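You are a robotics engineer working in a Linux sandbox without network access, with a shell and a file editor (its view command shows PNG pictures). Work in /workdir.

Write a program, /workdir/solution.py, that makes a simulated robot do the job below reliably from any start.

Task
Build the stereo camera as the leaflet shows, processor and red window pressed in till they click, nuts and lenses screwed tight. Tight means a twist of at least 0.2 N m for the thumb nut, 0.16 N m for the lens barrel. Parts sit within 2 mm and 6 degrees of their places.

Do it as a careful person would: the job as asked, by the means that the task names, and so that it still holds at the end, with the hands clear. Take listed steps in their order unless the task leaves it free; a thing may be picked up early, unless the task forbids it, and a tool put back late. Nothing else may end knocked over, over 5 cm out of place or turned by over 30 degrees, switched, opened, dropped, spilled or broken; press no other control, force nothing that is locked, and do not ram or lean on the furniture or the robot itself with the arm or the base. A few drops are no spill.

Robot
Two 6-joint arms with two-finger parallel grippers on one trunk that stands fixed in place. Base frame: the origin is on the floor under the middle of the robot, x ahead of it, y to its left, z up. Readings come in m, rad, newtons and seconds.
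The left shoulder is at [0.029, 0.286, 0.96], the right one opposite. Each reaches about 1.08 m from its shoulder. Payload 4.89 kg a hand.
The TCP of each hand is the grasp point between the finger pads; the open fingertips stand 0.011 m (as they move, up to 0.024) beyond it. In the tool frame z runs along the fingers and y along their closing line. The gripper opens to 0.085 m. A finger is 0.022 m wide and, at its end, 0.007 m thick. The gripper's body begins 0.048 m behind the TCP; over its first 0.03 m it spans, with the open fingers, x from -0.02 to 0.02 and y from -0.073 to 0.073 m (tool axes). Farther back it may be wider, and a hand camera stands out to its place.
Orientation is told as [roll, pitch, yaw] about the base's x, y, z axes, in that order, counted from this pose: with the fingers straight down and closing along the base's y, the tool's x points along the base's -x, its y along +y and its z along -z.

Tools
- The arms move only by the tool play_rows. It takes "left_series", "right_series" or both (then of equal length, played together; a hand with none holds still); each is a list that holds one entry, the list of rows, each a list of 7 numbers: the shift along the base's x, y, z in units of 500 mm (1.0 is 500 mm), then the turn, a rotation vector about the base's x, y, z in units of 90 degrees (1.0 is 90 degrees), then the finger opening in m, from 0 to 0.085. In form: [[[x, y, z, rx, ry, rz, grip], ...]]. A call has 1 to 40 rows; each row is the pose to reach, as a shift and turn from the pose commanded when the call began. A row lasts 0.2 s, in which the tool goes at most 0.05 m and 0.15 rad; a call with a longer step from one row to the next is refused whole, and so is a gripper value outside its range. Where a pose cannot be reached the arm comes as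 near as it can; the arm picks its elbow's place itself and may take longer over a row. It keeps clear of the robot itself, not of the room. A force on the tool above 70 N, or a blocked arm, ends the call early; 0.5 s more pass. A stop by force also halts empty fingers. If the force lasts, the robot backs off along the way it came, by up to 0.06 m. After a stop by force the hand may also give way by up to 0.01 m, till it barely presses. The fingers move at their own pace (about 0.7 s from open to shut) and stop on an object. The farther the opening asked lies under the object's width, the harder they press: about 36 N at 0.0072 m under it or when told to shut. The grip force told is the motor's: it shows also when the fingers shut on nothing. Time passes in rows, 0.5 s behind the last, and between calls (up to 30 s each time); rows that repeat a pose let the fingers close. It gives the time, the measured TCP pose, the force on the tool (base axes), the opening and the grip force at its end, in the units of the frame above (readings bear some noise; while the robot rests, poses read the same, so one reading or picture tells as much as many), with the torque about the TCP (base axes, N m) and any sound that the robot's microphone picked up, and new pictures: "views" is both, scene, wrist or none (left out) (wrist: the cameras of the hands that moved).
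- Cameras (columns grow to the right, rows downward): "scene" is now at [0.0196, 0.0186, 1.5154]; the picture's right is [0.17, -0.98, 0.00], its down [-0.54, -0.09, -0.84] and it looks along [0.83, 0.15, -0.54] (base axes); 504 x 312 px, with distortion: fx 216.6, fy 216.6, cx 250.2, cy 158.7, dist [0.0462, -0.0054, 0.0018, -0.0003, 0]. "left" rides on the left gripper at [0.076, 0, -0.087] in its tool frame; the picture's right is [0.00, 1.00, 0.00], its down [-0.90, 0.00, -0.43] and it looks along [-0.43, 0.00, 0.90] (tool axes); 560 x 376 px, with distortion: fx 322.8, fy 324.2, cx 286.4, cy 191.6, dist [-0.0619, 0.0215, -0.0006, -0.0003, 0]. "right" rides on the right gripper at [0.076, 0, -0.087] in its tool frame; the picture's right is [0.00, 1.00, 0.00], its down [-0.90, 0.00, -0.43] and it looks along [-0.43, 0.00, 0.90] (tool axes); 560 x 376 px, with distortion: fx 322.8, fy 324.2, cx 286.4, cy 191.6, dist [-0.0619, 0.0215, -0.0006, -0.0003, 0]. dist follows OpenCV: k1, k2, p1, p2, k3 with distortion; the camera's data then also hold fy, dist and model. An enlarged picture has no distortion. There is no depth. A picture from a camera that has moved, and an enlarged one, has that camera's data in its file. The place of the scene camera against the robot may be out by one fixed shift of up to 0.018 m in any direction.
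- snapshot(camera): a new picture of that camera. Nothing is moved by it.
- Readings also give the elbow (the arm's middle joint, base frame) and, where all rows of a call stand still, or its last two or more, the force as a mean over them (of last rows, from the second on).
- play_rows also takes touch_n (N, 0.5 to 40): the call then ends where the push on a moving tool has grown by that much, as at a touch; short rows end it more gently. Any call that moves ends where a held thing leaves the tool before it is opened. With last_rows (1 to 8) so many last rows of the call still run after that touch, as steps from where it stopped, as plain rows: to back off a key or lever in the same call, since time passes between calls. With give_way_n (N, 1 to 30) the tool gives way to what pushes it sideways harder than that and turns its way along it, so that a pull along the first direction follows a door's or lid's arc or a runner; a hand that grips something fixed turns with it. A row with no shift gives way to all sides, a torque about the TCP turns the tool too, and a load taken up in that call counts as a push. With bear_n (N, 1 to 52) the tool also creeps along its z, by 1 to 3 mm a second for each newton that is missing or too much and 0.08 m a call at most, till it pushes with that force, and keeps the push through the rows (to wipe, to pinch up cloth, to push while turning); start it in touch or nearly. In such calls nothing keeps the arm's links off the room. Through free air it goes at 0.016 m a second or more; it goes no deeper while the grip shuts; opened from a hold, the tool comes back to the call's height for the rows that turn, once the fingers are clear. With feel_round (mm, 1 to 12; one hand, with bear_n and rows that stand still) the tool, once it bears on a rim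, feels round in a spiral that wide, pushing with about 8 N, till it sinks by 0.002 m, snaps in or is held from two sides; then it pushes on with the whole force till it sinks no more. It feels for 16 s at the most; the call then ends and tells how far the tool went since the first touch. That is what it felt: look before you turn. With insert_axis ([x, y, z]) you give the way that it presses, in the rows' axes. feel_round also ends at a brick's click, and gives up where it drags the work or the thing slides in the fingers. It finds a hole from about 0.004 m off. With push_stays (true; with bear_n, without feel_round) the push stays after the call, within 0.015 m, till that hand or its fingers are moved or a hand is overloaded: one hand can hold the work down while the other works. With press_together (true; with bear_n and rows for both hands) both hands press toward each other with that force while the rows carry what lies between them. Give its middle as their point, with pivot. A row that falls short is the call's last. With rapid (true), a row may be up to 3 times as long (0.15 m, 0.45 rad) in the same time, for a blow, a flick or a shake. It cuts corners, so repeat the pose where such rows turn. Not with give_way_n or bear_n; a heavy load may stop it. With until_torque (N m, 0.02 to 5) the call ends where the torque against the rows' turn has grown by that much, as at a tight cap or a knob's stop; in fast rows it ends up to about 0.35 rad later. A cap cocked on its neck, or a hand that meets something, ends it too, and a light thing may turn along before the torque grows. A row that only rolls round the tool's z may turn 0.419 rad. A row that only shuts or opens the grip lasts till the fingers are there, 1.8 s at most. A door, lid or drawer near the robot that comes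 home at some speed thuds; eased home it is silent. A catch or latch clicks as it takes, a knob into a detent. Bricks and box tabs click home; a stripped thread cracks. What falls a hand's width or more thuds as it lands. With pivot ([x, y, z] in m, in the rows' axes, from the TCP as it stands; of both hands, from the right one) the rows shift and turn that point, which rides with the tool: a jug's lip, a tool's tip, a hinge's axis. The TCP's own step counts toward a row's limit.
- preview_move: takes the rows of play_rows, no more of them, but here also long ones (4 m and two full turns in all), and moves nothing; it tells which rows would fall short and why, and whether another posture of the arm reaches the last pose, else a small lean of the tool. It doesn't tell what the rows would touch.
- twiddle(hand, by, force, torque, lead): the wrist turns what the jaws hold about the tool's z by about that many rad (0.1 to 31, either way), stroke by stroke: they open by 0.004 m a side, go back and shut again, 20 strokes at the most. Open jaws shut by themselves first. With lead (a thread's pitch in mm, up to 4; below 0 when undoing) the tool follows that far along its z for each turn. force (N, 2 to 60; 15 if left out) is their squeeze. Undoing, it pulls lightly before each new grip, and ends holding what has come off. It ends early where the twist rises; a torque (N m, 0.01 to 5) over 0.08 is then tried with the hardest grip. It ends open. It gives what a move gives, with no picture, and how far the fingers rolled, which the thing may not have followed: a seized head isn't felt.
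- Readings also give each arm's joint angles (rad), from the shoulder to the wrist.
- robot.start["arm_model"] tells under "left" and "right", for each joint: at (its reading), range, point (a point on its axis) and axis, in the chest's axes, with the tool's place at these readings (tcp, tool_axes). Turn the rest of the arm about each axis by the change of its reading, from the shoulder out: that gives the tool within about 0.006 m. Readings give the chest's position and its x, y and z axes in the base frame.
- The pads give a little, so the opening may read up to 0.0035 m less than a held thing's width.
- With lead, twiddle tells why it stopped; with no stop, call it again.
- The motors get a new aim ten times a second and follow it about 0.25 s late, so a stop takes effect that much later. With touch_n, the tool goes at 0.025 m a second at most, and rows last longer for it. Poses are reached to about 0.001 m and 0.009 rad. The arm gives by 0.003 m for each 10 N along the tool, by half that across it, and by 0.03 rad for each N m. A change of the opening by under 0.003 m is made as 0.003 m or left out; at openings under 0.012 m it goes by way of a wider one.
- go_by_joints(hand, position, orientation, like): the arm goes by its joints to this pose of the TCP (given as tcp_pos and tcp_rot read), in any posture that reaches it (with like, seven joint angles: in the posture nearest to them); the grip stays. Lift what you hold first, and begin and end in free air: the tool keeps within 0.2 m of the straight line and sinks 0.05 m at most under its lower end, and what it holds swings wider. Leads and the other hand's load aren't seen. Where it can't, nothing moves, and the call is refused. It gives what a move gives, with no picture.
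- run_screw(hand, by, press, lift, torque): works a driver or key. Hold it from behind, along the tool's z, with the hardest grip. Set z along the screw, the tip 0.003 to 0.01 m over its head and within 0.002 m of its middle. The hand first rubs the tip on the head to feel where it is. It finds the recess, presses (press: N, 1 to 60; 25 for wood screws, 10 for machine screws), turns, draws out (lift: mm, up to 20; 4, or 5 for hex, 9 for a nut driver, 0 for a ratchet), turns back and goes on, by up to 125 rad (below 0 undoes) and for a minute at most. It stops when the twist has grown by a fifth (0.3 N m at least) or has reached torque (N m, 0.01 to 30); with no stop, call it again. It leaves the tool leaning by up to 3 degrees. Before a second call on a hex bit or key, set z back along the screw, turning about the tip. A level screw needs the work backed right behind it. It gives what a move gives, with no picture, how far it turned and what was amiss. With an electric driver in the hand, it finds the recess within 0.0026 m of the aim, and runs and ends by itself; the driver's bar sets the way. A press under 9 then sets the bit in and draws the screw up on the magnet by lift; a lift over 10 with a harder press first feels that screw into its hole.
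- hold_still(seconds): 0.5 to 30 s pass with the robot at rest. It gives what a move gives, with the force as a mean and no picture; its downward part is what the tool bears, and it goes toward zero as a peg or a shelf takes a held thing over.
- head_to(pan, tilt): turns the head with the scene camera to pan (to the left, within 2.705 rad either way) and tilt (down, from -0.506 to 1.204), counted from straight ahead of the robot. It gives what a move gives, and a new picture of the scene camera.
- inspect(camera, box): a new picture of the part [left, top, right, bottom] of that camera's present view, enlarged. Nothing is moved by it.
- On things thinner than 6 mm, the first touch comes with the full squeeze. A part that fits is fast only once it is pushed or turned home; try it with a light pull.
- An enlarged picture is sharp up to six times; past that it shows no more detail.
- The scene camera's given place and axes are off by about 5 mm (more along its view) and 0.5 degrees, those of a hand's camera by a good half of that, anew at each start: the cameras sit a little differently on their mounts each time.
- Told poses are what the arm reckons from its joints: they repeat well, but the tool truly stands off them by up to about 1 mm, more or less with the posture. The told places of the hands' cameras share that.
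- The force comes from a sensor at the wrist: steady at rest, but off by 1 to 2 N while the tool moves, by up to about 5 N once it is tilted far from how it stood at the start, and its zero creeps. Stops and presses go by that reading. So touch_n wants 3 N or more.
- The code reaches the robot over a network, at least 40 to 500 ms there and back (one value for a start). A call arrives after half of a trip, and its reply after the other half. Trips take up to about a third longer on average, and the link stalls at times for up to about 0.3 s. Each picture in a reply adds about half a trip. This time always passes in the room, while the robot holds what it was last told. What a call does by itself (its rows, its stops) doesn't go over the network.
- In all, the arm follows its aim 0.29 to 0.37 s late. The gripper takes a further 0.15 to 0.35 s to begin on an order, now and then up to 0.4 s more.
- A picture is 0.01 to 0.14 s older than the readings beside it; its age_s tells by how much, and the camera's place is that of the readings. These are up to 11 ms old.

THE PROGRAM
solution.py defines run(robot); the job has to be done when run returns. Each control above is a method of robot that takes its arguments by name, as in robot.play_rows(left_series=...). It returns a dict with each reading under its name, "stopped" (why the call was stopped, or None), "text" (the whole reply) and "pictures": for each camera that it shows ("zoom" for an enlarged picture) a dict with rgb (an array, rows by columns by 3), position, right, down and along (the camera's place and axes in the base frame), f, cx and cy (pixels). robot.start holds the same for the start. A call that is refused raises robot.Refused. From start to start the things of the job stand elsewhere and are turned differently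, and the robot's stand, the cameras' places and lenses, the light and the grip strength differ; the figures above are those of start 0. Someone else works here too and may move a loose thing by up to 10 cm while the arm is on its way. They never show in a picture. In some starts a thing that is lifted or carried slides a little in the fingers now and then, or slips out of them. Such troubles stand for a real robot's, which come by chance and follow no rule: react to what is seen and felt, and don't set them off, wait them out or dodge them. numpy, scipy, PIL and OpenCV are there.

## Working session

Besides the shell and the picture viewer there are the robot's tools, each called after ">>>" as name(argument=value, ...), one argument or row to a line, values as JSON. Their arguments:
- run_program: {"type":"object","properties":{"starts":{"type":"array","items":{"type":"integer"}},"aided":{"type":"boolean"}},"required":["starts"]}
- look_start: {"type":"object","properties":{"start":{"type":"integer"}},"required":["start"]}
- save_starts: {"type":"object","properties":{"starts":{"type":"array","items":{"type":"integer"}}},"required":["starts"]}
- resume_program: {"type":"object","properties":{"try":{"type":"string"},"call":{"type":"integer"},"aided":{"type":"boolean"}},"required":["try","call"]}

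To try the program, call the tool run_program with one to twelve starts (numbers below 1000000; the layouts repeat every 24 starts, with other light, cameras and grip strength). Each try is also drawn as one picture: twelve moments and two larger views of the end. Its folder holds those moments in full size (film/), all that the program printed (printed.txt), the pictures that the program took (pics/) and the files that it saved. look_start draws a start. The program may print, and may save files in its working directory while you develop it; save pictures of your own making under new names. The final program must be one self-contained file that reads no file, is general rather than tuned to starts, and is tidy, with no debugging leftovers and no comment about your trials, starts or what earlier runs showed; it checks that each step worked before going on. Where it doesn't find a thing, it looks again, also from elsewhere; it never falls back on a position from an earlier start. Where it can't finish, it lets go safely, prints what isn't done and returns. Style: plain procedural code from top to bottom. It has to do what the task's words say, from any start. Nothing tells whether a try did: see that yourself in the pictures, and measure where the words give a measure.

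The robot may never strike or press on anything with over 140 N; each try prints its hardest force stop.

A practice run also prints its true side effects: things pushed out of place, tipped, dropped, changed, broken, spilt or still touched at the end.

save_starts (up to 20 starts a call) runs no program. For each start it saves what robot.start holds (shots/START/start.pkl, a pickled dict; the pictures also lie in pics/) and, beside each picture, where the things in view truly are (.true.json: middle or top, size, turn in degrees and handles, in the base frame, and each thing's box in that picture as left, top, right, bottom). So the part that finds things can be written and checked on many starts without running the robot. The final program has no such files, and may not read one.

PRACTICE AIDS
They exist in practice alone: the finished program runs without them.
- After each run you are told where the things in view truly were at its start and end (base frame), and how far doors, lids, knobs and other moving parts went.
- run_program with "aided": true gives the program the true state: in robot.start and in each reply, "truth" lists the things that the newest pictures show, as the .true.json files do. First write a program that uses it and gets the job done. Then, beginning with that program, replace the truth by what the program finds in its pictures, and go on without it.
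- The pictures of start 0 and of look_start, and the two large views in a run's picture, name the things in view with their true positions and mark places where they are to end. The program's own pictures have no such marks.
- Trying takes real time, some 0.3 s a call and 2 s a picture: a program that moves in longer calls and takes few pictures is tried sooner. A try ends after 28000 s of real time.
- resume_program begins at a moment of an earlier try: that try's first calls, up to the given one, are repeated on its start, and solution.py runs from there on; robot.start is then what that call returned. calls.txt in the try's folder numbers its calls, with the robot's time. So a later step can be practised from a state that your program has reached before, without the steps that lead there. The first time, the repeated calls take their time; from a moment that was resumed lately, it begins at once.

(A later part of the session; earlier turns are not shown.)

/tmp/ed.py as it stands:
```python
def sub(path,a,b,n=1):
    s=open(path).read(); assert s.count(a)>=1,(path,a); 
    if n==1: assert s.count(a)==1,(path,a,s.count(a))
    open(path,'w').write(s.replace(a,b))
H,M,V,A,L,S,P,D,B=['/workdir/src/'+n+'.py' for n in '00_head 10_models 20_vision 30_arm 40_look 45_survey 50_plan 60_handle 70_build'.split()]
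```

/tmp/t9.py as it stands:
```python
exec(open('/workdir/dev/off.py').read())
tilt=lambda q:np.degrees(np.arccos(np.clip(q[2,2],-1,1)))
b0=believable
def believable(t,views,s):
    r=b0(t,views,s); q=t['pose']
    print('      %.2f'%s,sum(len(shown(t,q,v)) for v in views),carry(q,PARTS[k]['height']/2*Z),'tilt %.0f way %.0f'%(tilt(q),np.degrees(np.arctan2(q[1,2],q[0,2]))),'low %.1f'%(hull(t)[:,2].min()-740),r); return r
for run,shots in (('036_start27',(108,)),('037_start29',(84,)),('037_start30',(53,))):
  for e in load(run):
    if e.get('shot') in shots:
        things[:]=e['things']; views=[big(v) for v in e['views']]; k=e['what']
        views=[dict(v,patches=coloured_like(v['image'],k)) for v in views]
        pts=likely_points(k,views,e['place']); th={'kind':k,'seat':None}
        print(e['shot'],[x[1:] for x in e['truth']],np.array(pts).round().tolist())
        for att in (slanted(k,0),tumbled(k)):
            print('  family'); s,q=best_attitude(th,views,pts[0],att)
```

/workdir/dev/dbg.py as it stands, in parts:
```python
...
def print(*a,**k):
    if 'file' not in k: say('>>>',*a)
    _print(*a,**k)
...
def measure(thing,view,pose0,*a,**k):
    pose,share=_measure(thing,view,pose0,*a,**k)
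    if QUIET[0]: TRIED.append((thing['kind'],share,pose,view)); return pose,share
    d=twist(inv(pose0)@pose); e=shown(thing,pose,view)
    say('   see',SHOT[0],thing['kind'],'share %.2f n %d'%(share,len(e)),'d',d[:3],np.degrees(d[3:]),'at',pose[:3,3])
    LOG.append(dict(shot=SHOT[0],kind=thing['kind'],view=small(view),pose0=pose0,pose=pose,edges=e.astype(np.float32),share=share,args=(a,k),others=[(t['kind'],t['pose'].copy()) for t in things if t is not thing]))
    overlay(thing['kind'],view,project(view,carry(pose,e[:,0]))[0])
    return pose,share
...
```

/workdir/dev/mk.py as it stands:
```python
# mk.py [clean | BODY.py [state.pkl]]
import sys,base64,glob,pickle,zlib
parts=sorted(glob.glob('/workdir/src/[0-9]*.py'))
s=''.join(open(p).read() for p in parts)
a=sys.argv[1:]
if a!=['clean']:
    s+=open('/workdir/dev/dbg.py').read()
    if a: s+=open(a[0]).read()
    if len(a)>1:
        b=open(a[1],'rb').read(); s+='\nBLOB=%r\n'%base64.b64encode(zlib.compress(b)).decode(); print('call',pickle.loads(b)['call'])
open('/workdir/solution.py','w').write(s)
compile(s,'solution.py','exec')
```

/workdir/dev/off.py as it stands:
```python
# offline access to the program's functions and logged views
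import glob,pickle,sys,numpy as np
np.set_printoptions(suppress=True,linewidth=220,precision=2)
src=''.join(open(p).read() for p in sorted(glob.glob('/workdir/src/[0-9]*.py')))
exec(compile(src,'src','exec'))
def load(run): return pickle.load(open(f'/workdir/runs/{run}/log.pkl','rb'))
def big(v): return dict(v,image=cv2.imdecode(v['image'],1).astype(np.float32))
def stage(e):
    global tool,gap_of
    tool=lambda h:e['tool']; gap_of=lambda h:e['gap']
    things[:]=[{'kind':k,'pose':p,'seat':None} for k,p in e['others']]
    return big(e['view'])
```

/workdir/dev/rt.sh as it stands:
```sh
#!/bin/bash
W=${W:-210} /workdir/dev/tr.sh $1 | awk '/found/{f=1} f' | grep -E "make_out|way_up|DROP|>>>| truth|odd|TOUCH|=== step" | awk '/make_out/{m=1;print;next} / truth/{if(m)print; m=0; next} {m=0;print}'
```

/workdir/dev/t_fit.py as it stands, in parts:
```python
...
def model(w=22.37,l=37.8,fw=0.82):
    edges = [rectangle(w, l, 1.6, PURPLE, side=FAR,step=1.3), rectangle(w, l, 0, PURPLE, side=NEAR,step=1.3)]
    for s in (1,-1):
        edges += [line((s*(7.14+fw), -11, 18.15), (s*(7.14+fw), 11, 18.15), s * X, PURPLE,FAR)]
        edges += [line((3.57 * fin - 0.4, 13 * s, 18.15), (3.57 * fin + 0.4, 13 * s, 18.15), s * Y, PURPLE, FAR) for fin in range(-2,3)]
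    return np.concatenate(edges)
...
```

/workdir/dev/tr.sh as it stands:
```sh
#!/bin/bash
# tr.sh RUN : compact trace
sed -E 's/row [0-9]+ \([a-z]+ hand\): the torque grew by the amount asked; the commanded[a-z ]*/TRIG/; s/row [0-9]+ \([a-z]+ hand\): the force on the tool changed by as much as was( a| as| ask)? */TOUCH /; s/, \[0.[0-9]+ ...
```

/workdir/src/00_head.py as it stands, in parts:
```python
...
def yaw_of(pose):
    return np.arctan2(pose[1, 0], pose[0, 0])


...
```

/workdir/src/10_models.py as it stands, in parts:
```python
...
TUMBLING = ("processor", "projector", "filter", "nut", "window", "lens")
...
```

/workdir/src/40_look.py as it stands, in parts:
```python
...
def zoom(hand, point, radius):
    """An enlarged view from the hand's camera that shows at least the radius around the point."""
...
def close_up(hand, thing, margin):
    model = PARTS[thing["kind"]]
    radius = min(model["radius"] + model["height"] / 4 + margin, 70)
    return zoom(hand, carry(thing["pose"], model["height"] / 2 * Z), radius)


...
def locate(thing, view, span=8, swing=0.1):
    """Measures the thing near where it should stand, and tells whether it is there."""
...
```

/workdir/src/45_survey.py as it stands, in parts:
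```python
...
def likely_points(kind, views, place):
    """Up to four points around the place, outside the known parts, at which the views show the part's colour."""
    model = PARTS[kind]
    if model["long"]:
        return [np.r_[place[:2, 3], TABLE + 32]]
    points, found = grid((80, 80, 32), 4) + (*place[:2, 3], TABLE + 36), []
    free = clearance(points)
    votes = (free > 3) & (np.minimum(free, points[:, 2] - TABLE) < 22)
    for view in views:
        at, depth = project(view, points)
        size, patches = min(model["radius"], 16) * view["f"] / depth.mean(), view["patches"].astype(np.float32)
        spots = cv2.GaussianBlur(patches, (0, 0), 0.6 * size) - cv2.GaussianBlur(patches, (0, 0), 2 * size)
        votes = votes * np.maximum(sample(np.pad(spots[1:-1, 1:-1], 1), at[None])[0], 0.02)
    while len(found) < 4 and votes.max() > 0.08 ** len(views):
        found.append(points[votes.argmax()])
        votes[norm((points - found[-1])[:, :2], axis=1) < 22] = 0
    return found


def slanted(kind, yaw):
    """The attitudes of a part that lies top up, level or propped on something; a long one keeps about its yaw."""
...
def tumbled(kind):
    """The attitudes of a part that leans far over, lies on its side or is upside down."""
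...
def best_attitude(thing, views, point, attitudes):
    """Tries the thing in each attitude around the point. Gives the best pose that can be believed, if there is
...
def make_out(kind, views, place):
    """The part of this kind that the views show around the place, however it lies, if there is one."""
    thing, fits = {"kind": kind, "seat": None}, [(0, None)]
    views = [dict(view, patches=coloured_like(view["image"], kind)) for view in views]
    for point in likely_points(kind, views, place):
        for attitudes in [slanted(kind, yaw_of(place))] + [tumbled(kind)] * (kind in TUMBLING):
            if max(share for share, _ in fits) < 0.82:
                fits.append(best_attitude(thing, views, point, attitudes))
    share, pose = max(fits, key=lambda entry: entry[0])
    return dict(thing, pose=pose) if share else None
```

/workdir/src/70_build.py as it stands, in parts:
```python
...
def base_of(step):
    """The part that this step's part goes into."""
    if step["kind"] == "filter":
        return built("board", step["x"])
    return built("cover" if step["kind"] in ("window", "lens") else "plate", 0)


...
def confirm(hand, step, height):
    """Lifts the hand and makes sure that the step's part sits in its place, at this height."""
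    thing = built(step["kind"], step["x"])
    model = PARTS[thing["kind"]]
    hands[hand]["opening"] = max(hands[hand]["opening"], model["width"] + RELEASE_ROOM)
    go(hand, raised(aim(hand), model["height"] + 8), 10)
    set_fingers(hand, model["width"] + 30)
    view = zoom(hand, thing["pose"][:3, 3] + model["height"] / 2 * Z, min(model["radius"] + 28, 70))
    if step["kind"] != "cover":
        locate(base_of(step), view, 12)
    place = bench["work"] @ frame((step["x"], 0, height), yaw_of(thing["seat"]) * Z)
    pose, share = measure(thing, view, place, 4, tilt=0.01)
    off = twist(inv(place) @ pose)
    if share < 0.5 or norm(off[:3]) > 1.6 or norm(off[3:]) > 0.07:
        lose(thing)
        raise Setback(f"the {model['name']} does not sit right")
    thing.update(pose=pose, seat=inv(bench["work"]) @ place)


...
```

```bash
cd /workdir; cat /tmp/bash_jobs.1000/394ed5cdd20c/stdout; W=200 dev/tr.sh 038_start29 | grep -B22 -A32 "does not sit right" | cut -c1-190
```

```text
BAD 034_start25 36 processor (720, -308, 749, 178) [] 70s
BAD 037_start26 68 cover None [(807, 252, 769, -79, 14)] 21s
BAD 037_start26 76 cover None [(805, 256, 770, -80, 15)] 19s
BAD 037_start29 52 filter (720, 340, 745, 0) [(720, 339, 747, 165, 180)] 3s
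BAD 037_start32 48 nut None [(836, 170, 751, 69, 35)] 32s
BAD 037_start32 51 nut None [(836, 170, 751, 69, 35)] 29s
96
[ 783 c410] see 97 lens share 0.94 n 108 d [ 0.51 -0.58 -0.02] [-0.02 -0.03 -0. ] at [830.59 371.92 739.76]
[ 783 c410] route [[830, 372], [880, 140], [839, 76]]
[ 792 c414] see 98 cover share 0.86 n 149 d [-0.15 0.26 -0.19] [0.16 0.06 0.02] at [818.61 32.08 749.81]
[ 792 c415] see 99 lens share 0.97 n 108 d [ 0.02 -0.01 -0.01] [-0.03 -0.03 0. ] at [839.01 75.72 804.75]
[ 798 c419] see 100 lens share 0.89 n 108 d [-0.04 -0.04 0.03] [-0.07 0.03 0. ] at [805.75 86.12 787.79]
[ 801 c420] let_go p [805.2 86.1 822.3] F [-1.2 0.9 3.4] T [-0.02 0.01 0.04] gap 32.4/29 load [55.53 0.47 42.21]
[ 802 c421] confirm ('lens', 42.5)
[ 806 c424] see 101 cover share 0.95 n 39 d [ 0.6 0.5 -0.04] [0.01 0.03 0.11] at [817.98 32.55 749.96]
[ 806 c424] see 102 lens share 0.94 n 108 d [ 0.03 -0.08 -0.26] [-0.01 0.16 -0. ] at [805.18 85.96 782.18]
[ 806 c424] truth [('back plat', 818, 32, 752, 104, 0), ('lens barr', 837, -169, 756, -30, 0), ('leaflet', 1130, 58, 873, -86, 0), ('processor', 823, 14, 762, 103, 0), ('dot proje', 814, 49,
[ 822 c430] left {'until_torque': 0.1} p [805.2 85.7 822.5] F [-0.6 0.5 3.9] T [ 0. -0.02 0.05] gap 32.4/29 roll -2.69
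[ 836 c434] left {'until_torque': 0.1} p [804.8 85.6 821.6] F [ 0.4 -0.1 3.6] T [0.06 0.1 0.05] gap 32.4/29 roll -2.70
[ 848 c438] left {'until_torque': 0.1} p [805.5 86.1 820.5] F [-0.4 -0.1 3.2] T [0.05 0. 0.04] gap 32.4/28 roll -2.70
[ 861 c442] left {'until_torque': 0.1} p [805.3 85.8 820.2] F [-0.4 0. 3.3] T [ 0.05 -0.01 0.05] gap 32.4/29 roll -2.70
[ 872 c446] left {'until_torque': 0.1} p [804.8 86. 819.1] F [-1.2 1.8 2.6] T [-0.02 0. -0.05] gap 32.0/29 row 15 (left hand): the torque grew by the amount asked; the commande roll -0.65
[ 881 c450] left {'until_torque': 0.18, 'bear_n': 8.58} p [805.8 85.8 822.6] F [ 0.9 -0.5 1.4] T [ 0.1 0.12 -0.18] gap 32.0/29 TRIG0.20
[ 889 c454] left {'until_torque': 0.28, 'bear_n': 8.7} p [805.8 85.7 821.3] F [-0.1 0.7 1.6] T [ 0. -0.05 -0.28] gap 32.0/29 TRIG0.02
[ 891 c455] confirm ('lens', 38.5)
[ 895 c458] see 103 cover share 1.00 n 18 d [-1.94 0.56 -0.01] [-0.01 -0.01 0.1 ] at [817.9 30.45 749.99]
[ 895 c458] see 104 lens share 0.94 n 107 d [-1.05 1.88 0.18] [ 0.12 0.51 -0. ] at [804.51 86.02 778.68]
[ 895 c458] forget lens [804.99 83.91 778.54]
[ 895 c458] truth [('back plat', 818, 32, 752, 104, 0), ('lens barr', 837, -169, 756, -30, 0), ('leaflet', 1130, 58, 873, -86, 0), ('processor', 822, 14, 762, 104, 0), ('dot proje', 814, 49,
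[ 895 c458] >>> Setback: the lens barrel does not sit right
[ 895 c458] take_stock 
[ 900 c461] see 105 cover share 0.74 n 354 d [ 1.68 0.65 -0.12] [0. 0. 0.02] at [816.88 31.94 749.88]
[ 902 c462] look_around ('left', ([ 745.1, 84. , 1000.1]))
[ 902 c463] truth [('back plat', 818, 32, 752, 104, 0), ('lens barr', 837, -169, 756, -30, 0), ('leaflet', 1130, 58, 873, -86, 0), ('processor', 822, 14, 762, 104, 0), ('dot proje', 814, 49,
[ 916 c469] make_out 106 lens [805. 84.] 64s *(0.81 t0 [805. 86. 794.]) (0.37 t176 [805. 88. 797.]) - - - - - -
[ 916 c469] truth []
[ 916 c469] === step 10 lens 55
[ 954 c472] see 109 lens share 0.86 n 83 d [0.41 0.08 0.15] [-0.02 -0.04 0. ] at [805.34 86.03 778.27]
[ 966 c478] left {'until_torque': 0.1} p [804.8 85.8 819. ] F [-0.5 0.2 1.5] T [ 0.02 -0.09 -0.28] gap 32.4/29 TRIG2.69
[ 974 c482] left {'until_torque': 0.18, 'bear_n': 8.64} p [805.7 86.1 822.4] F [-0.2 0.4 1.7] T [ 0.06 0. -0.31] gap 32.0/28 TRIG0.32
[ 981 c486] left {'until_torque': 0.28, 'bear_n': 8.73} p [805.8 86. 822.4] F [-0.2 0.2 1.4] T [ 0.03 -0.06 -0.26] gap 32.4/29 TRIG0.24
[ 983 c487] confirm ('lens', 38.5)
[ 987 c490] see 110 cover share 1.00 n 74 d [ 0.02 -0.63 0. ] [-0.03 0.02 0.11] at [817.9 32.18 750. ]
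[ 987 c490] see 111 lens share 0.96 n 83 d [-0.06 0.02 0.25] [-0. 0.52 0. ] at [804.8 85.64 778.72]
[ 987 c490] truth [('back plat', 818, 32, 752, 104, 0), ('lens barr', 837, -169, 756, -30, 0), ('leaflet', 1130, 58, 873, -86, 0), ('processor', 822, 14, 762, 104, 0), ('dot proje', 814, 49,
[ 993 c494] see 112 cover share 1.00 n 230 d [ 0.39 0.73 -0.12] [ 0. 0.02 -0.08] at [817.1 32.39 749.88]
[ 993 c494] === step 11 lens -55
[ 993 c494] pick ('right', 'lens', ([ 835.7 , -168.84]), 'lean 0.00', 'posture', ([110.27, 0.15, 0.11]))
[1002 c498] see 113 lens share 0.94 n 108 d [ 1.22 0.13 -0.18] [-0.03 0.08 0. ] at [ 836.93 -168.7 739.82]
[1009 c502] see 114 lens share 0.98 n 103 d [0.16 0.17 0.03] [-0.05 -0.01 0. ] at [ 837.09 -168.53 739.84]
[1009 c502] route [[837, -169], [760, -100], [760, -60], [863, -13]]
[1020 c507] see 115 cover share 0.92 n 160 d [-0.53 -0.42 -0.28] [ 0.19 -0.14 0.41] at [817.63 31.96 749.72]
[1020 c508] see 116 lens share 1.00 n 103 d [ 0.05 -0.07 -0.01] [-0.12 -0.05 0. ] at [863.41 -13.26 804.73]
[1025 c512] see 117 lens share 0.88 n 103 d [-0.02 -0.08 0.02] [-0.12 0.02 -0. ] at [830.78 -21.16 787.36]
[1028 c513] right {'touch_n': 4} p [830.8 -21.6 822.8] F [ 0.1 -0.1 0.9] T [-0.04 0.09 0.03] gap 32.0/28 TOUCH load [-54.91 0.16 42.46] roll -0.06
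[1028 c513] let_go p [830.8 -21.6 822.8] F [ 0.1 -0.1 0.9] T [-0.04 0.09 0.03] gap 32.0/28 TOUCH load [-54.91 0.16 42.46]
[1030 c514] confirm ('lens', 42.5)
[1034 c517] see 118 cover share 1.00 n 83 d [-0.07 0.34 -0.03] [-0.06 -0.05 -0.19] at [817.32 31.81 749.97]
[1034 c517] see 119 lens share 0.94 n 108 d [ 0.05 0.05 -0.27] [-0.2 0.14 0. ] at [830.51 -21.57 782.15]
[1034 c517] truth [('back plat', 818, 32, 752, 104, 0), ('wooden sl', 815, 645, 808, -90, 0), ('leaflet', 1130, 58, 873, -86, 0), ('processor', 822, 13, 762, 104, 0), ('dot proje', 814, 49, 
[1050 c523] right {'until_torque': 0.1} p [830.8 -21.8 822. ] F [ 0.2 -0.3 3.5] T [0.04 0.08 0.04] gap 32.4/29 roll -2.71
[1063 c527] right {'until_torque': 0.1} p [830. -21.9 822. ] F [-2.3 -2.5 3.3] T [0. 0.07 0.02] gap 32.0/29 roll -2.70
```

```bash
cd /workdir; export OMP_NUM_THREADS=1 OPENBLAS_NUM_THREADS=1; grep -h -E "see [0-9]+ (cover|plate)" runs/03[58]*/trace.txt | awk '{for(i=1;i<=NF;i++) if($i=="n") print $(i+1)}' | sort -n | head -30 | tr '\n' ' '; echo; sed -i "s/for run,shots in .*/for run,shots in (('037_start26',(68,)),('037_start32',(48,))):/; s/for att in (slanted(k,0),tumbled(k)):/for att in [slanted(k,yaw_of(e['place']))]+[tumbled(k)]*(k!='cover'):/" /tmp/t9.py; python3 /tmp/t9.py; W=190 dev/rt.sh 037_start26 | sed -n '/DROP cover/,$p';  W=190 dev/rt.sh 037_start32 | sed -n '/DROP nut/,/nut recov/p'
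```

```text
18 21 21 22 22 22 22 23 24 26 26 26 27 27 27 30 31 31 31 32 32 33 33 33 34 35 35 35 35 35 
68 [(807, 252, 769, -79, 14)] [[838.0, 229.0, 772.0]]
  family
      0.25 1425 [834.13 249.8  761.58] tilt 1 way 30 low 3.0 False
      0.32 1252 [815.24 251.23 761.03] tilt 4 way 10 low 0.9 False
      0.36 1266 [814.42 250.91 762.31] tilt 10 way 10 low -0.8 False
      0.34 1442 [833.08 250.07 762.74] tilt 14 way -14 low -2.1 False
      0.25 1421 [834.47 249.62 762.09] tilt 0 way 113 low 4.0 False
      0.37 1443 [833.42 249.93 762.41] tilt 15 way -13 low -3.0 False
48 [(836, 170, 751, 69, 35)] [[804.0, 171.0, 756.0], [780.0, 175.0, 752.0], [808.0, 147.0, 756.0], [784.0, 151.0, 752.0]]
  family
      0.16 163 [800.39 173.99 747.08] tilt 32 way 111 low -3.6 False
      0.20 190 [798.48 175.23 745.43] tilt 14 way 76 low -3.8 False
      0.20 131 [800.97 175.34 745.57] tilt 30 way 166 low -5.0 False
      0.16 234 [810.08 173.95 749.07] tilt 27 way 27 low -1.3 False
      0.12 231 [810.29 177.36 750.15] tilt 30 way -39 low -0.4 False
      0.14 187 [799.27 176.11 750.71] tilt 22 way -158 low 0.7 False
  family
      0.10 342 [810.16 175.46 752.17] tilt 46 way 91 low 1.2 False
      0.16 322 [811.   177.41 752.41] tilt 55 way -105 low 0.4 False
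      0.19 336 [811.53 177.13 752.9 ] tilt 51 way -94 low 1.3 False
      0.15 297 [811.83 175.61 748.87] tilt 39 way 90 low -2.1 False
      0.24 255 [811.9  177.4  748.41] tilt 45 way -95 low -2.7 False
      0.11 195 [812.69 175.5  744.67] tilt 38 way 121 low -6.2 False
[ 563 c262] === DROP cover True [799.58 252.74 776.52]
[ 574 c270] odd [[838.0, 229.0]]
[ 590 c276] make_out 68 cover [838. 229.] 32s -
[ 590 c276] truth [('front cov', 807, 252, 769, -79, 14)]
[ 636 c282] make_out 71 cover [800. 253.] 24s *(0.95 t14 [807. 251. 767.])
[ 636 c282] truth [('front cov', 807, 252, 769, -79, 14)]
[ 636 c282] way_up cover left tilt 14 -> 0 tool z [-0.2 -0.2 -0.96] [ 0.16 0.16 -0.97] opening (np.float64(54.00), 16) spot [860. 40. 740.] 1s
[ 680 c288] >>> Setback the front cover slipped out of the fingers
[ 688 c294] odd [[837.0, 233.0]]
[ 703 c300] make_out 76 cover [837. 233.] 27s -
[ 703 c300] truth [('front cov', 805, 256, 770, -80, 15)]
[ 747 c306] make_out 79 cover [802. 252.] 31s *(0.97 t15 [804. 255. 768.])
[ 747 c306] truth [('front cov', 805, 256, 770, -80, 15)]
[ 747 c306] way_up cover left tilt 15 -> 0 tool z [-0.16 -0.41 -0.9 ] [ 0.11 0.43 -0.9 ] opening (np.float64(54.00), 16) spot [940. 280. 740.] 1s
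[ 806 c314] left {'touch_n': 4} p [937.9 271.7 772.1] F [1.6 0.6 0.4] T [0.07 0.23 0.08] gap 54.0/23 TOUCH load [ 54.7 -157.55 -0.82] roll 1.43
[ 806 c314] let_go p [937.9 271.7 772.1] F [1.6 0.6 0.4] T [0.07 0.23 0.08] gap 54.0/23 TOUCH load [ 54.7 -157.55 -0.82]
[ 832 c327] make_out 83 cover [940. 280.] 31s *(0.93 t1 [941. 280. 755.])
[ 832 c327] truth [('front cov', 940, 280, 757, 75, 0)]
[ 832 c327] >>> cover recovered
[ 349 c174] === DROP nut False [834.93 170.43 783.91]
[ 360 c183] odd [[836.0, 171.0], [843.0, 172.0]]
[ 375 c189] make_out 48 nut [836. 171.] 25s - - - - - - (0.75 t33 [836. 171. 749.]) *(0.76 t33 [836. 171. 749.])
[ 375 c189] truth [('thumb nut', 836, 170, 751, 69, 35)]
[ 417 c195] make_out 51 nut [835. 170.] 27s - - - - - - (0.77 t33 [836. 170. 750.]) *(0.77 t33 [836. 170. 750.])
[ 417 c195] truth [('thumb nut', 836, 170, 751, 69, 35)]
[ 417 c195] way_up nut left tilt 33 -> 0 tool z [ 0.03 -0.15 -0.99] [ 0. 0.54 -0.84] opening (np.float64(25.6), 16) spot [720. 320. 740.] 3s
[ 472 c205] left {'touch_n': 4} p [720.4 316.4 769.8] F [ 0.4 -1.1 0.9] T [0.03 0.01 0.03] gap 25.5/34 TOUCH load [257.57 80.49 0.64] roll 1.74
[ 472 c205] let_go p [720.4 316.4 769.8] F [ 0.4 -1.1 0.9] T [0.03 0.01 0.03] gap 25.5/34 TOUCH load [257.57 80.49 0.64]
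[ 498 c218] make_out 55 nut [720. 320.] 5s *(0.95 t1 [721. 320. 746.])
[ 498 c218] truth [('thumb nut', 720, 320, 747, 148, 0)]
[ 498 c218] >>> nut recovered
```

```bash
cd /workdir; export OMP_NUM_THREADS=1 OPENBLAS_NUM_THREADS=1; cat > /tmp/e7.py <<'E'
exec(open('/tmp/ed.py').read())
sub(S,'''        for attitudes in [slanted(kind, yaw_of(place))] + [tumbled(kind)] * (kind in TUMBLING):
            if max(share for share, _ in fits) < 0.82:
                fits.append(best_attitude(thing, views, point, attitudes))
''','''        fits.append(best_attitude(thing, views, point, slanted(kind, yaw_of(place))))
        if kind in TUMBLING and fits[-1][0] < 0.82:
            fits.append(best_attitude(thing, views, point, tumbled(kind)))
        if max(share for share, _ in fits) > 0.5:
            break
''')
sub(S,"Up to four points","Up to six points"); sub(S,"len(found) < 4","len(found) < 6")
sub(B,'''    view = zoom(hand, thing["pose"][:3, 3] + model["height"] / 2 * Z, min(model["radius"] + 28, 70))
    if step["kind"] != "cover":
        locate(base_of(step), view, 12)
''','''    if step["kind"] != "cover":
        locate(base_of(step), zoom(hand, thing["pose"][:3, 3], 75), 12)
''')
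sub(B,'measure(thing, view, place, 4, tilt=0.01)','measure(thing, close_up(hand, thing, 12), place, 4, tilt=0.01)')
E
python3 /tmp/e7.py; python3 dev/mk.py
```

```text
(no output)
```

>>> run_program(
  starts=[28,31,32,33,34,35],
  aided=true,
)

```text
start 28: the program ran to its end; ended at 1045 s after 555 calls; force stops 0; side effects: none; picture: runs/039_start28/film.png
truly, at the start (base frame, m): back plate middle [0.798, 0.115, 0.752], turned -96.0 degrees; sensor board middle [0.689, 0.239, 0.747], turned 164.0 degrees; filter cell middle [0.724, 0.182, 0.747], turned 113.0 degrees; sensor board middle [0.658, -0.148, 0.747], turned -152.0 degrees; filter cell middle [0.892, -0.193, 0.747], turned -105.0 degrees; dot projector middle [0.617, 0.035, 0.752], turned -36.0 degrees; front cover middle [0.919, 0.263, 0.757], turned 77.0 degrees; processor module middle [0.632, 0.467, 0.749], turned 15.0 degrees; thumb nut middle [0.737, 0.302, 0.747], turned 31.0 degrees; thumb nut middle [0.737, -0.152, 0.747], turned -162.0 degrees; projector window middle [0.784, -0.105, 0.748], turned 137.0 degrees; lens barrel middle [0.798, 0.306, 0.756], turned 54.0 degrees; lens barrel middle [0.922, 0.01, 0.756], turned 143.0 degrees
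truly, at the end (base frame, m): back plate middle [0.798, 0.113, 0.752], turned -99.0 degrees; sensor board middle [0.789, 0.059, 0.759], turned 81.0 degrees; filter cell middle [0.789, 0.059, 0.768], turned 73.0 degrees; sensor board middle [0.806, 0.168, 0.759], turned 81.0 degrees; filter cell middle [0.806, 0.168, 0.768], turned -98.0 degrees; dot projector middle [0.795, 0.095, 0.762], turned -105.0 degrees; front cover middle [0.797, 0.113, 0.767], turned -99.0 degrees; processor module middle [0.8, 0.132, 0.762], turned 81.0 degrees; thumb nut middle [0.815, 0.225, 0.762], turned 10.0 degrees; thumb nut middle [0.78, 0.002, 0.762], turned -141.0 degrees; projector window middle [0.795, 0.095, 0.786], turned 84.0 degrees; lens barrel middle [0.789, 0.059, 0.796], turned 36.0 degrees; lens barrel middle [0.806, 0.168, 0.796], turned 155.0 degrees
The stereo camera is built.

start 31: the program ran to its end; ended at 1107 s after 564 calls; force stops 0; side effects: none; picture: runs/039_start31/film.png
truly, at the start (base frame, m): back plate middle [0.728, 0.208, 0.752], turned -179.0 degrees; sensor board middle [0.738, 0.369, 0.747], turned -111.0 degrees; filter cell middle [0.74, 0.109, 0.747], turned 162.0 degrees; sensor board middle [0.698, -0.272, 0.747], turned 66.0 degrees; filter cell middle [0.646, 0.06, 0.747], turned -109.0 degrees; dot projector middle [0.713, -0.116, 0.752], turned -82.0 degrees; front cover middle [0.915, 0.145, 0.757], turned -90.0 degrees; processor module middle [0.864, 0.31, 0.749], turned 118.0 degrees; thumb nut middle [0.79, 0.045, 0.747], turned 95.0 degrees; thumb nut middle [0.853, 0.099, 0.747], turned -170.0 degrees; projector window middle [0.781, -0.162, 0.748], turned 100.0 degrees; lens barrel middle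 [1.018, 0.104, 0.756], turned 47.0 degrees; lens barrel middle [0.926, -0.053, 0.756], turned -30.0 degrees
truly, at the end (base frame, m): back plate middle [0.725, 0.207, 0.752], turned 177.0 degrees; sensor board middle [0.67, 0.21, 0.759], turned 178.0 degrees; filter cell middle [0.671, 0.209, 0.768], turned 159.0 degrees; filter cell middle [0.78, 0.205, 0.768], turned -112.0 degrees; front cover middle [0.725, 0.207, 0.767], turned 177.0 degrees; processor module middle [0.744, 0.207, 0.762], turned 177.0 degrees; thumb nut middle [0.613, 0.212, 0.762], turned 71.0 degrees; thumb nut middle [0.838, 0.202, 0.762], turned 173.0 degrees; projector window middle [0.708, 0.208, 0.786], turned 96.0 degrees; lens barrel middle [0.671, 0.21, 0.796], turned 52.0 degrees; lens barrel middle [0.78, 0.205, 0.796], turned -10.0 degrees
The stereo camera is built.

start 32: the program ran to its end; ended at 1041 s after 550 calls; force stops 0; side effects: none; picture: runs/039_start32/film.png
truly, at the start (base frame, m): back plate middle [0.792, 0.059, 0.752], turned 88.0 degrees; sensor board middle [0.796, 0.304, 0.747], turned 91.0 degrees; filter cell middle [0.782, 0.248, 0.747], turned -80.0 degrees; sensor board middle [0.712, 0.049, 0.747], turned -76.0 degrees; filter cell middle [0.932, -0.123, 0.747], turned 160.0 degrees; dot projector middle [0.761, -0.114, 0.752], turned -24.0 degrees; front cover middle [0.965, 0.091, 0.757], turned -69.0 degrees; processor module middle [0.897, 0.279, 0.749], turned 116.0 degrees; thumb nut middle [0.86, 0.164, 0.747], turned 69.0 degrees; thumb nut middle [0.873, -0.124, 0.747], turned -145.0 degrees; projector window middle [0.817, -0.293, 0.748], turned 47.0 degrees; lens barrel middle [0.77, 0.415, 0.756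], turned 31.0 degrees; lens barrel middle [0.714, -0.063, 0.756], turned 150.0 degrees
truly, at the end (base frame, m): back plate middle [0.791, 0.058, 0.752], turned 87.0 degrees; sensor board middle [0.789, 0.003, 0.759], turned 87.0 degrees; filter cell middle [0.793, 0.113, 0.768], turned -128.0 degrees; sensor board middle [0.793, 0.113, 0.759], turned -93.0 degrees; filter cell middle [0.789, 0.003, 0.768], turned 158.0 degrees; front cover middle [0.791, 0.058, 0.767], turned 87.0 degrees; processor module middle [0.79, 0.039, 0.762], turned 88.0 degrees; thumb nut middle [0.796, 0.171, 0.762], turned 49.0 degrees; thumb nut middle [0.786, -0.055, 0.762], turned -119.0 degrees; projector window middle [0.792, 0.076, 0.786], turned 120.0 degrees; lens barrel middle [0.794, 0.113, 0.796], turned 4.0 degrees; lens barrel middle [0.788, 0.003, 0.796], turned 169.0 degrees
The stereo camera is built.

start 33: the program ran to its end; ended at 1055 s after 534 calls; force stops 0; side effects: none; picture: runs/039_start33/film.png
truly, at the start (base frame, m): back plate middle [0.741, 0.107, 0.752], turned 108.0 degrees; sensor board middle [0.658, 0.349, 0.747], turned 149.0 degrees; filter cell middle [0.707, -0.108, 0.747], turned 146.0 degrees; sensor board middle [0.716, -0.256, 0.747], turned 27.0 degrees; filter cell middle [0.762, -0.065, 0.747], turned 15.0 degrees; dot projector middle [0.687, -0.168, 0.752], turned -116.0 degrees; front cover middle [0.943, 0.31, 0.757], turned -71.0 degrees; processor module middle [0.799, 0.437, 0.749], turned 163.0 degrees; thumb nut middle [0.744, 0.393, 0.747], turned -108.0 degrees; thumb nut middle [0.634, 0.072, 0.747], turned 158.0 degrees; projector window middle [0.853, -0.178, 0.748], turned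 58.0 degrees; lens barrel middle [0.727, 0.298, 0.756], turned 163.0 degrees; lens barrel middle [0.964, 0.127, 0.756], turned 47.0 degrees
truly, at the end (base frame, m): back plate middle [0.742, 0.107, 0.752], turned 91.0 degrees; sensor board middle [0.741, 0.162, 0.759], turned 91.0 degrees; front cover middle [0.742, 0.107, 0.767], turned 91.0 degrees; processor module middle [0.742, 0.088, 0.762], turned 91.0 degrees; thumb nut middle [0.744, -0.006, 0.762], turned 175.0 degrees; thumb nut middle [0.74, 0.22, 0.762], turned 90.0 degrees; projector window middle [0.741, 0.125, 0.786], turned 119.0 degrees; lens barrel middle [0.741, 0.162, 0.796], turned 142.0 degrees; lens barrel middle [0.743, 0.052, 0.796], turned 43.0 degrees
The stereo camera is built.

start 34: the program ran to its end; ended at 1465 s after 770 calls; force stops 0; side effects: none; picture: runs/039_start34/film.png
truly, at the start (base frame, m): back plate middle [0.815, 0.172, 0.752], turned -79.0 degrees; sensor board middle [0.634, 0.364, 0.747], turned 169.0 degrees; filter cell middle [0.928, 0.247, 0.747], turned -26.0 degrees; sensor board middle [0.919, -0.203, 0.747], turned -161.0 degrees; filter cell middle [0.642, 0.025, 0.747], turned 67.0 degrees; dot projector middle [0.762, -0.289, 0.752], turned -68.0 degrees; front cover middle [0.996, -0.02, 0.757], turned 92.0 degrees; processor module middle [0.685, 0.129, 0.749], turned 140.0 degrees; thumb nut middle [0.932, 0.161, 0.747], turned -136.0 degrees; thumb nut middle [0.793, -0.134, 0.747], turned -124.0 degrees; projector window middle [0.914, 0.019, 0.748], turned 9.0 degrees; lens barrel middle [0.795, 0.458, 0.756], turned -75.0 degrees; lens barrel middle [0.772, -0.009, 0.756], turned 162.0 degrees
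truly, at the end (base frame, m): back plate middle [0.816, 0.172, 0.752], turned -84.0 degrees; sensor board middle [0.822, 0.118, 0.759], turned 96.0 degrees; filter cell middle [0.81, 0.227, 0.768], turned -35.0 degrees; filter cell middle [0.822, 0.118, 0.768], turned 44.0 degrees; front cover middle [0.816, 0.173, 0.767], turned -84.0 degrees; processor module middle [0.814, 0.191, 0.762], turned 96.0 degrees; thumb nut middle [0.828, 0.06, 0.762], turned 166.0 degrees; thumb nut middle [0.804, 0.285, 0.762], turned -178.0 degrees; projector window middle [0.818, 0.155, 0.786], turned -44.0 degrees; lens barrel middle [0.822, 0.118, 0.796], turned -60.0 degrees; lens barrel middle [0.811, 0.228, 0.796], turned 172.0 degrees
Setback: the dot projector slipped out of the fingers
Setback: the sensor board has slid in the fingers
Setback: the filter cell has slid in the fingers
Setback: the front cover has slid in the fingers
Setback: the lens barrel slipped out of the fingers
Setback: the lens barrel has slid in the fingers
The stereo camera is built.

start 35: the program ran to its end; ended at 1194 s after 592 calls; force stops 0; side effects: none; picture: runs/039_start35/film.png
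truly, at the start (base frame, m): back plate middle [0.817, 0.009, 0.752], turned 95.0 degrees; sensor board middle [0.648, 0.089, 0.747], turned 161.0 degrees; filter cell middle [0.632, 0.245, 0.747], turned 123.0 degrees; sensor board middle [0.807, -0.234, 0.747], turned 165.0 degrees; filter cell middle [0.639, -0.307, 0.747], turned 171.0 degrees; dot projector middle [0.637, -0.382, 0.752], turned -58.0 degrees; front cover middle [0.916, -0.102, 0.757], turned -89.0 degrees; processor module middle [0.718, 0.299, 0.749], turned -140.0 degrees; thumb nut middle [0.773, 0.249, 0.747], turned -78.0 degrees; thumb nut middle [0.743, -0.066, 0.747], turned 20.0 degrees; lens barrel middle [0.855, 0.218, 0.756], turned 178.0 degrees; lens barrel middle [0.788, -0.432, 0.756], turned 107.0 degrees
truly, at the end (base frame, m): back plate middle [0.816, 0.009, 0.752], turned 94.0 degrees; sensor board middle [0.813, 0.064, 0.759], turned 94.0 degrees; filter cell middle [0.812, 0.064, 0.768], turned 81.0 degrees; sensor board middle [0.819, -0.046, 0.759], turned 94.0 degrees; front cover middle [0.816, 0.008, 0.767], turned 94.0 degrees; processor module middle [0.817, -0.01, 0.762], turned -87.0 degrees; thumb nut middle [0.809, 0.121, 0.762], turned -156.0 degrees; thumb nut middle [0.823, -0.104, 0.762], turned -5.0 degrees; projector window middle [0.815, 0.026, 0.786], turned -28.0 degrees; lens barrel middle [0.812, 0.063, 0.796], turned 175.0 degrees; lens barrel middle [0.82, -0.047, 0.796], turned 146.0 degrees; wooden sleeve middle [0.815, 0.645, 0.808], turned -90.0 degrees
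Setback: the processor is not where it was
The stereo camera is built.
```

```bash
cd /workdir; cat runs/03[589]*/trace.txt | grep -o -i -E "crack[a-z]*|thud|snap[a-z]*|click[a-z]*" | sort | uniq -c; for r in runs/03[589]*; do echo -n "$(basename $r) "; grep -E "until_torque': 0\.(32|28)" $r/trace.txt | sed -E 's/.*until_torque.: (0\.[0-9]{2}).* T \[ *[-0-9.]+ +[-0-9.]+ +([-0-9.]+) *\].*gap[^ ]* [^ ]+ (row)?.*/\1:\2\3/' | tr '\n' ' '; echo; done; ls runs/039_start33 | head -20; python3 - <<'E'
import ast,glob,re
s=''.join(open(p).read() for p in sorted(glob.glob('/workdir/src/[0-9]*.py')))
t=ast.parse(s)
names=[n.name for n in t.body if isinstance(n,(ast.FunctionDef,ast.ClassDef))]
for n in t.body:
    if isinstance(n,ast.Assign): names+=[x.id for tg in n.targets for x in ast.walk(tg) if isinstance(x,ast.Name)]
    if isinstance(n,(ast.Import,ast.ImportFrom)): names+=[a.asname or a.name for a in n.names]
used=[x.id for x in ast.walk(t) if isinstance(x,ast.Name) and isinstance(x.ctx,ast.Load)]
print('unused',[n for n in names if n not in used])
for f in t.body:
    if isinstance(f,ast.FunctionDef):
        st={x.id for x in ast.walk(f) if isinstance(x,ast.Name) and isinstance(x.ctx,ast.Store)}|{a.arg for a in f.args.args}
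        ld={x.id for x in ast.walk(f) if isinstance(x,ast.Name) and isinstance(x.ctx,ast.Load)}
        if st-ld-{'_'}: print(f.name,st-ld-{'_'})
        sh=st&set(names)
        if sh: print('shadow',f.name,sh)
print([(i+1,len(l)) for i,l in enumerate(s.splitlines()) if len(l)>120], len(s.splitlines()))
E
```

```text
     32 snap
035_start0 0.32:0.15 0.32:0.23 0.28:-0.27row 0.28:-0.3row 
035_start10 0.32:-0.21row 0.32:-0.19row 0.28:-0.29row 0.28:-0.34row 
035_start4 0.32:-0.18row 0.32:-0.18row 0.28:-0.29row 0.28:-0.23row 
035_start7 0.32:0.05 0.32:0.24 0.28:-0.28row 0.28:-0.31row 
038_start24 0.32:0.23 0.32:0.25 0.28:-0.26row 0.28:-0.27row 
038_start25 0.32:0.13 0.32:0.18 0.28:-0.3row 0.28:-0.3row 
038_start26 0.32:0.11 0.32:0.14 0.28:-0.26row 0.28:-0.26row 
038_start27 0.32:0.08 0.32:0.14 0.28:-0.3row 0.28:-0.26row 
038_start29 0.32:0.12 0.32:0.19 0.28:-0.28row 0.28:-0.26row 0.28:-0.3row 
038_start30 0.32:0.21 0.32:0.29 0.28:-0.28row 0.28:-0.27row 
039_start28 0.32:0.17 0.32:0.14 0.28:-0.29row 0.28:-0.24row 
039_start31 0.32:0.05 0.32:0.19 0.28:-0.29row 0.28:-0.29row 
039_start32 0.32:0.1 0.32:0.19 0.28:-0.31row 0.28:-0.26row 
039_start33 0.32:-0.18row 0.32:-0.21row 0.28:-0.28row 0.28:-0.25row 
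039_start34 0.32:0.13 0.32:0.14 0.28:-0.25row 0.28:-0.25row 
039_start35 0.32:0.05 0.32:0.18 0.28:-0.28row 0.28:-0.24row 
bare.png
calls.txt
film
film.png
log.pkl
pics
printed.txt
solution.py
state_00_c50.pkl
state_01_c81.pkl
state_02_c105.pkl
state_03_c130.pkl
state_04_c154.pkl
state_05_c178.pkl
state_06_c200.pkl
state_07_c223.pkl
state_08_c293.pkl
state_09_c362.pkl
state_10_c395.pkl
state_11_c458.pkl
unused ['run']
search {'score'}
shadow screw {'grip'}
[] 1609
```

View /workdir/runs/039_start33/film.png

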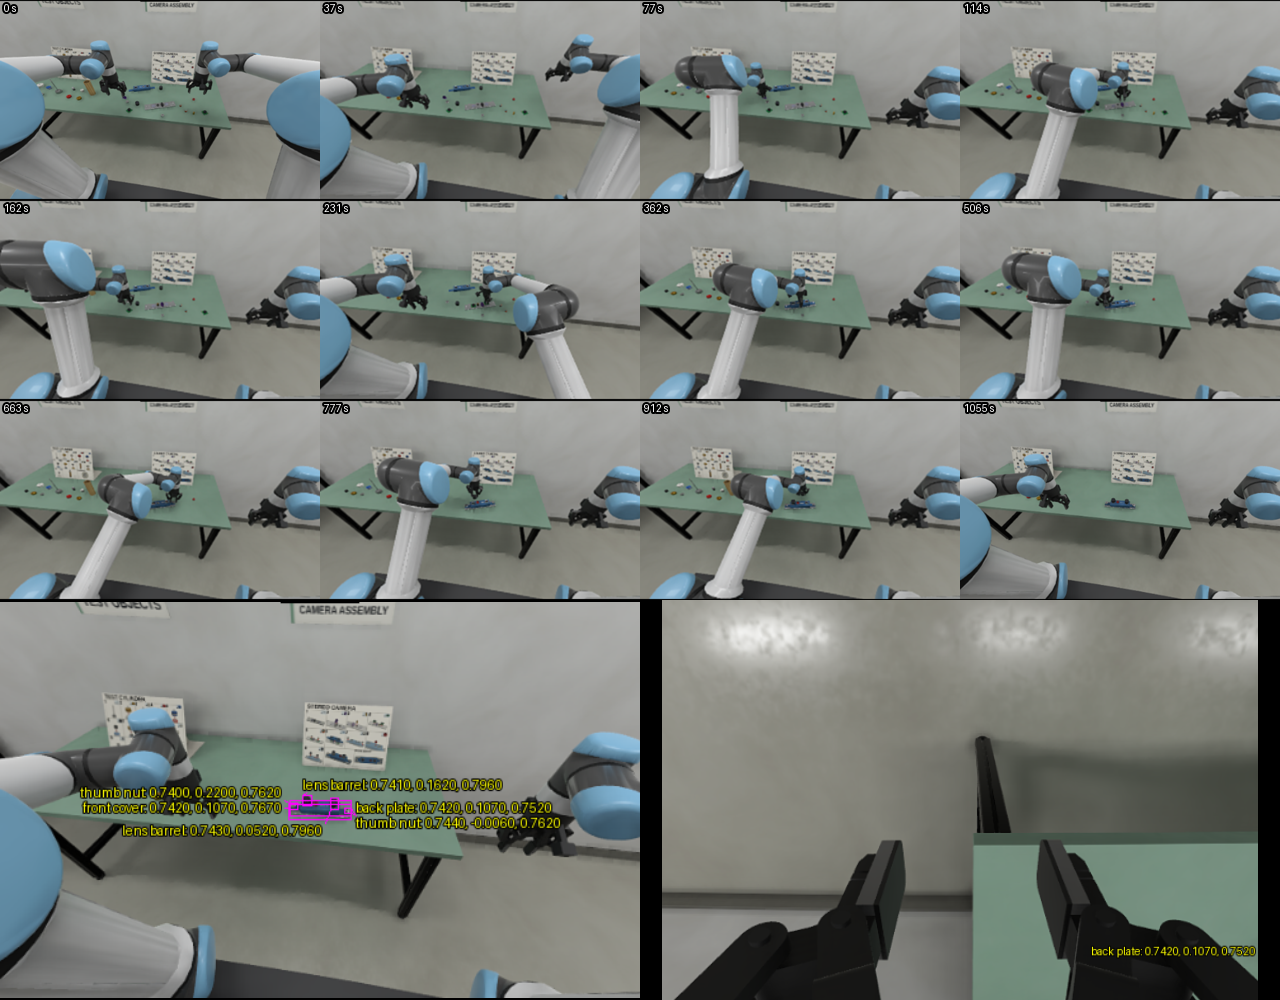

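```bash
cd /workdir; for r in 039_start31 039_start35 035_start0; do echo $r; W=170 dev/tr.sh $r | grep -E "until_torque': 0\.(32|22)|until_torque': 0\.1\}.*(TRIG|grew)" | head -8; done; grep -c "" runs/039_start31/printed.txt; tail -3 runs/039_start31/calls.txt | cut -c1-200
```

```text
039_start31
[ 514 c291] left {'until_torque': 0.1} p [613.4 207.5 783.1] F [ 1.5 -0.2 1.1] T [ 0.08 0.11 -0.12] gap 25.9/28 row 18 (left hand): the torque grew by the amount asked; t
[ 525 c295] left {'until_torque': 0.22, 'bear_n': 8.28} p [613.6 207.6 785.7] F [ 0.7 -0.2 1.3] T [ 0.06 0.07 -0.14] gap 25.5/28 row 10 (left hand): the torque grew by th
[ 535 c299] left {'until_torque': 0.32, 'bear_n': 8.37} p [614. 207.4 782.7] F [1.2 0.5 6.5] T [-0.03 0.04 0.05] gap 25.5/28 roll -0.27
[ 678 c361] left {'until_torque': 0.1} p [837.9 208.9 783.3] F [0.4 0.1 1.4] T [-0.04 0.03 -0.11] gap 25.5/28 row 18 (left hand): the torque grew by the amount asked; the
[ 691 c365] left {'until_torque': 0.22, 'bear_n': 8.21} p [838.6 209.3 784.1] F [ 1.2 -0.8 0.2] T [ 0.13 0.05 -0.17] gap 25.5/28 row 16 (left hand): the torque grew by th
[ 701 c369] left {'until_torque': 0.32, 'bear_n': 8.21} p [838.6 209.2 783.4] F [ 1.5 -0.1 6.3] T [-0.01 0.07 0.19] gap 25.9/28 roll -0.27
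[ 907 c469] left {'until_torque': 0.1} p [670. 208.1 818.8] F [ 0.2 -1.9 0.6] T [-0.03 0.11 -0.17] gap 32.6/28 row 15 (left hand): the torque grew by the amount asked; th
[1074 c545] left {'until_torque': 0.1} p [779.5 205.4 819. ] F [0.2 1.7 0.6] T [-0.09 0.19 -0.04] gap 32.6/28 row 15 (left hand): the torque grew by the amount asked; the
039_start35
[ 611 c326] left {'until_torque': 0.1} p [807.4 122.1 783.1] F [ 0.7 -0.3 0.4] T [ 0.02 -0.01 -0.07] gap 26.0/25 row 18 (left hand): the torque grew by the amount asked; 
[ 626 c330] left {'until_torque': 0.22, 'bear_n': 7.43} p [807.9 122.1 782.9] F [-0.3 0.1 6.2] T [ 0.01 -0.01 0.17] gap 25.6/25 roll -0.34
[ 636 c334] left {'until_torque': 0.22, 'bear_n': 7.5} p [807.8 122.4 779.4] F [-0.1 0.5 0. ] T [-0.08 -0.08 -0.06] gap 25.6/25 row 10 (left hand): the torque grew by the
[ 646 c338] left {'until_torque': 0.32, 'bear_n': 7.5} p [807.8 122. 782.1] F [-1.5 0.5 7.2] T [0.01 0.1 0.05] gap 25.6/25 roll -0.27
[ 796 c401] right {'until_torque': 0.1} p [ 825.7 -103.2 782.8] F [ 0. -0.3 0.6] T [ 0. -0.03 -0.12] gap 25.6/25 row 18 (right hand): the torque grew by the amount asked;
[ 807 c405] right {'until_torque': 0.22, 'bear_n': 7.56} p [ 826.3 -103. 784.5] F [-0.2 -0.1 0.9] T [ 0. -0.04 -0.12] gap 25.6/24 row 13 (right hand): the torque grew by 
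[ 818 c409] right {'until_torque': 0.32, 'bear_n': 7.53} p [ 826.6 -103.1 783.1] F [ 0.2 -0.6 7.1] T [-0.15 0. 0.18] gap 26.0/25 roll -0.26
[1022 c511] left {'until_torque': 0.1} p [812.8 64.2 819.2] F [0.3 1.1 0.1] T [-0.14 -0.02 -0.15] gap 32.4/25 row 15 (left hand): the torque grew by the amount asked; the
035_start0
[ 662 c327] right {'until_torque': 0.1} p [798.4 -32.5 782.6] F [0.5 0.6 0.2] T [-0.04 0.11 -0.09] gap 25.7/36 row 18 (right hand): the torque grew by the amount asked; t
[ 675 c331] right {'until_torque': 0.22, 'bear_n': 10.68} p [799.3 -32. 784.8] F [1.5 1.2 1. ] T [-0.17 0.14 -0.14] gap 25.7/36 row 12 (right hand): the torque grew by th
[ 686 c335] right {'until_torque': 0.32, 'bear_n': 10.77} p [799.5 -31.9 783.5] F [ 0.5 -0.2 9.7] T [-0.08 0.09 0.15] gap 26.1/36 roll -0.27
[ 837 c395] left {'until_torque': 0.1} p [842.6 190.4 782.9] F [0.8 0.1 0.6] T [ 0.11 0.01 -0.13] gap 25.7/36 row 18 (left hand): the torque grew by the amount asked; the
[ 848 c399] left {'until_torque': 0.22, 'bear_n': 10.77} p [842.1 190.4 785.7] F [-0.6 0.3 1.5] T [ 0.1 0. -0.16] gap 26.1/35 TRIG0.21
[ 858 c403] left {'until_torque': 0.32, 'bear_n': 10.88} p [843. 189.9 782.8] F [ 0.5 -1.9 9. ] T [-0.03 0.07 0.23] gap 26.1/36 roll -0.27
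[1053 c488] left {'until_torque': 0.1} p [808.1 24.8 819.3] F [0.4 0. 0. ] T [ 0.01 -0.02 -0.17] gap 32.3/35 row 15 (left hand): the torque grew by the amount asked; the 
[1241 c563] left {'until_torque': 0.1} p [832.2 131.6 819.1] F [ 0. -0.3 0.6] T [ 0.12 -0.05 -0.16] gap 32.3/36 row 13 (left hand): the torque grew by the amount asked; t
1
562 1102.9 s inspect
563 1106.2 s play_rows
564 1107.4 s play_rows
```

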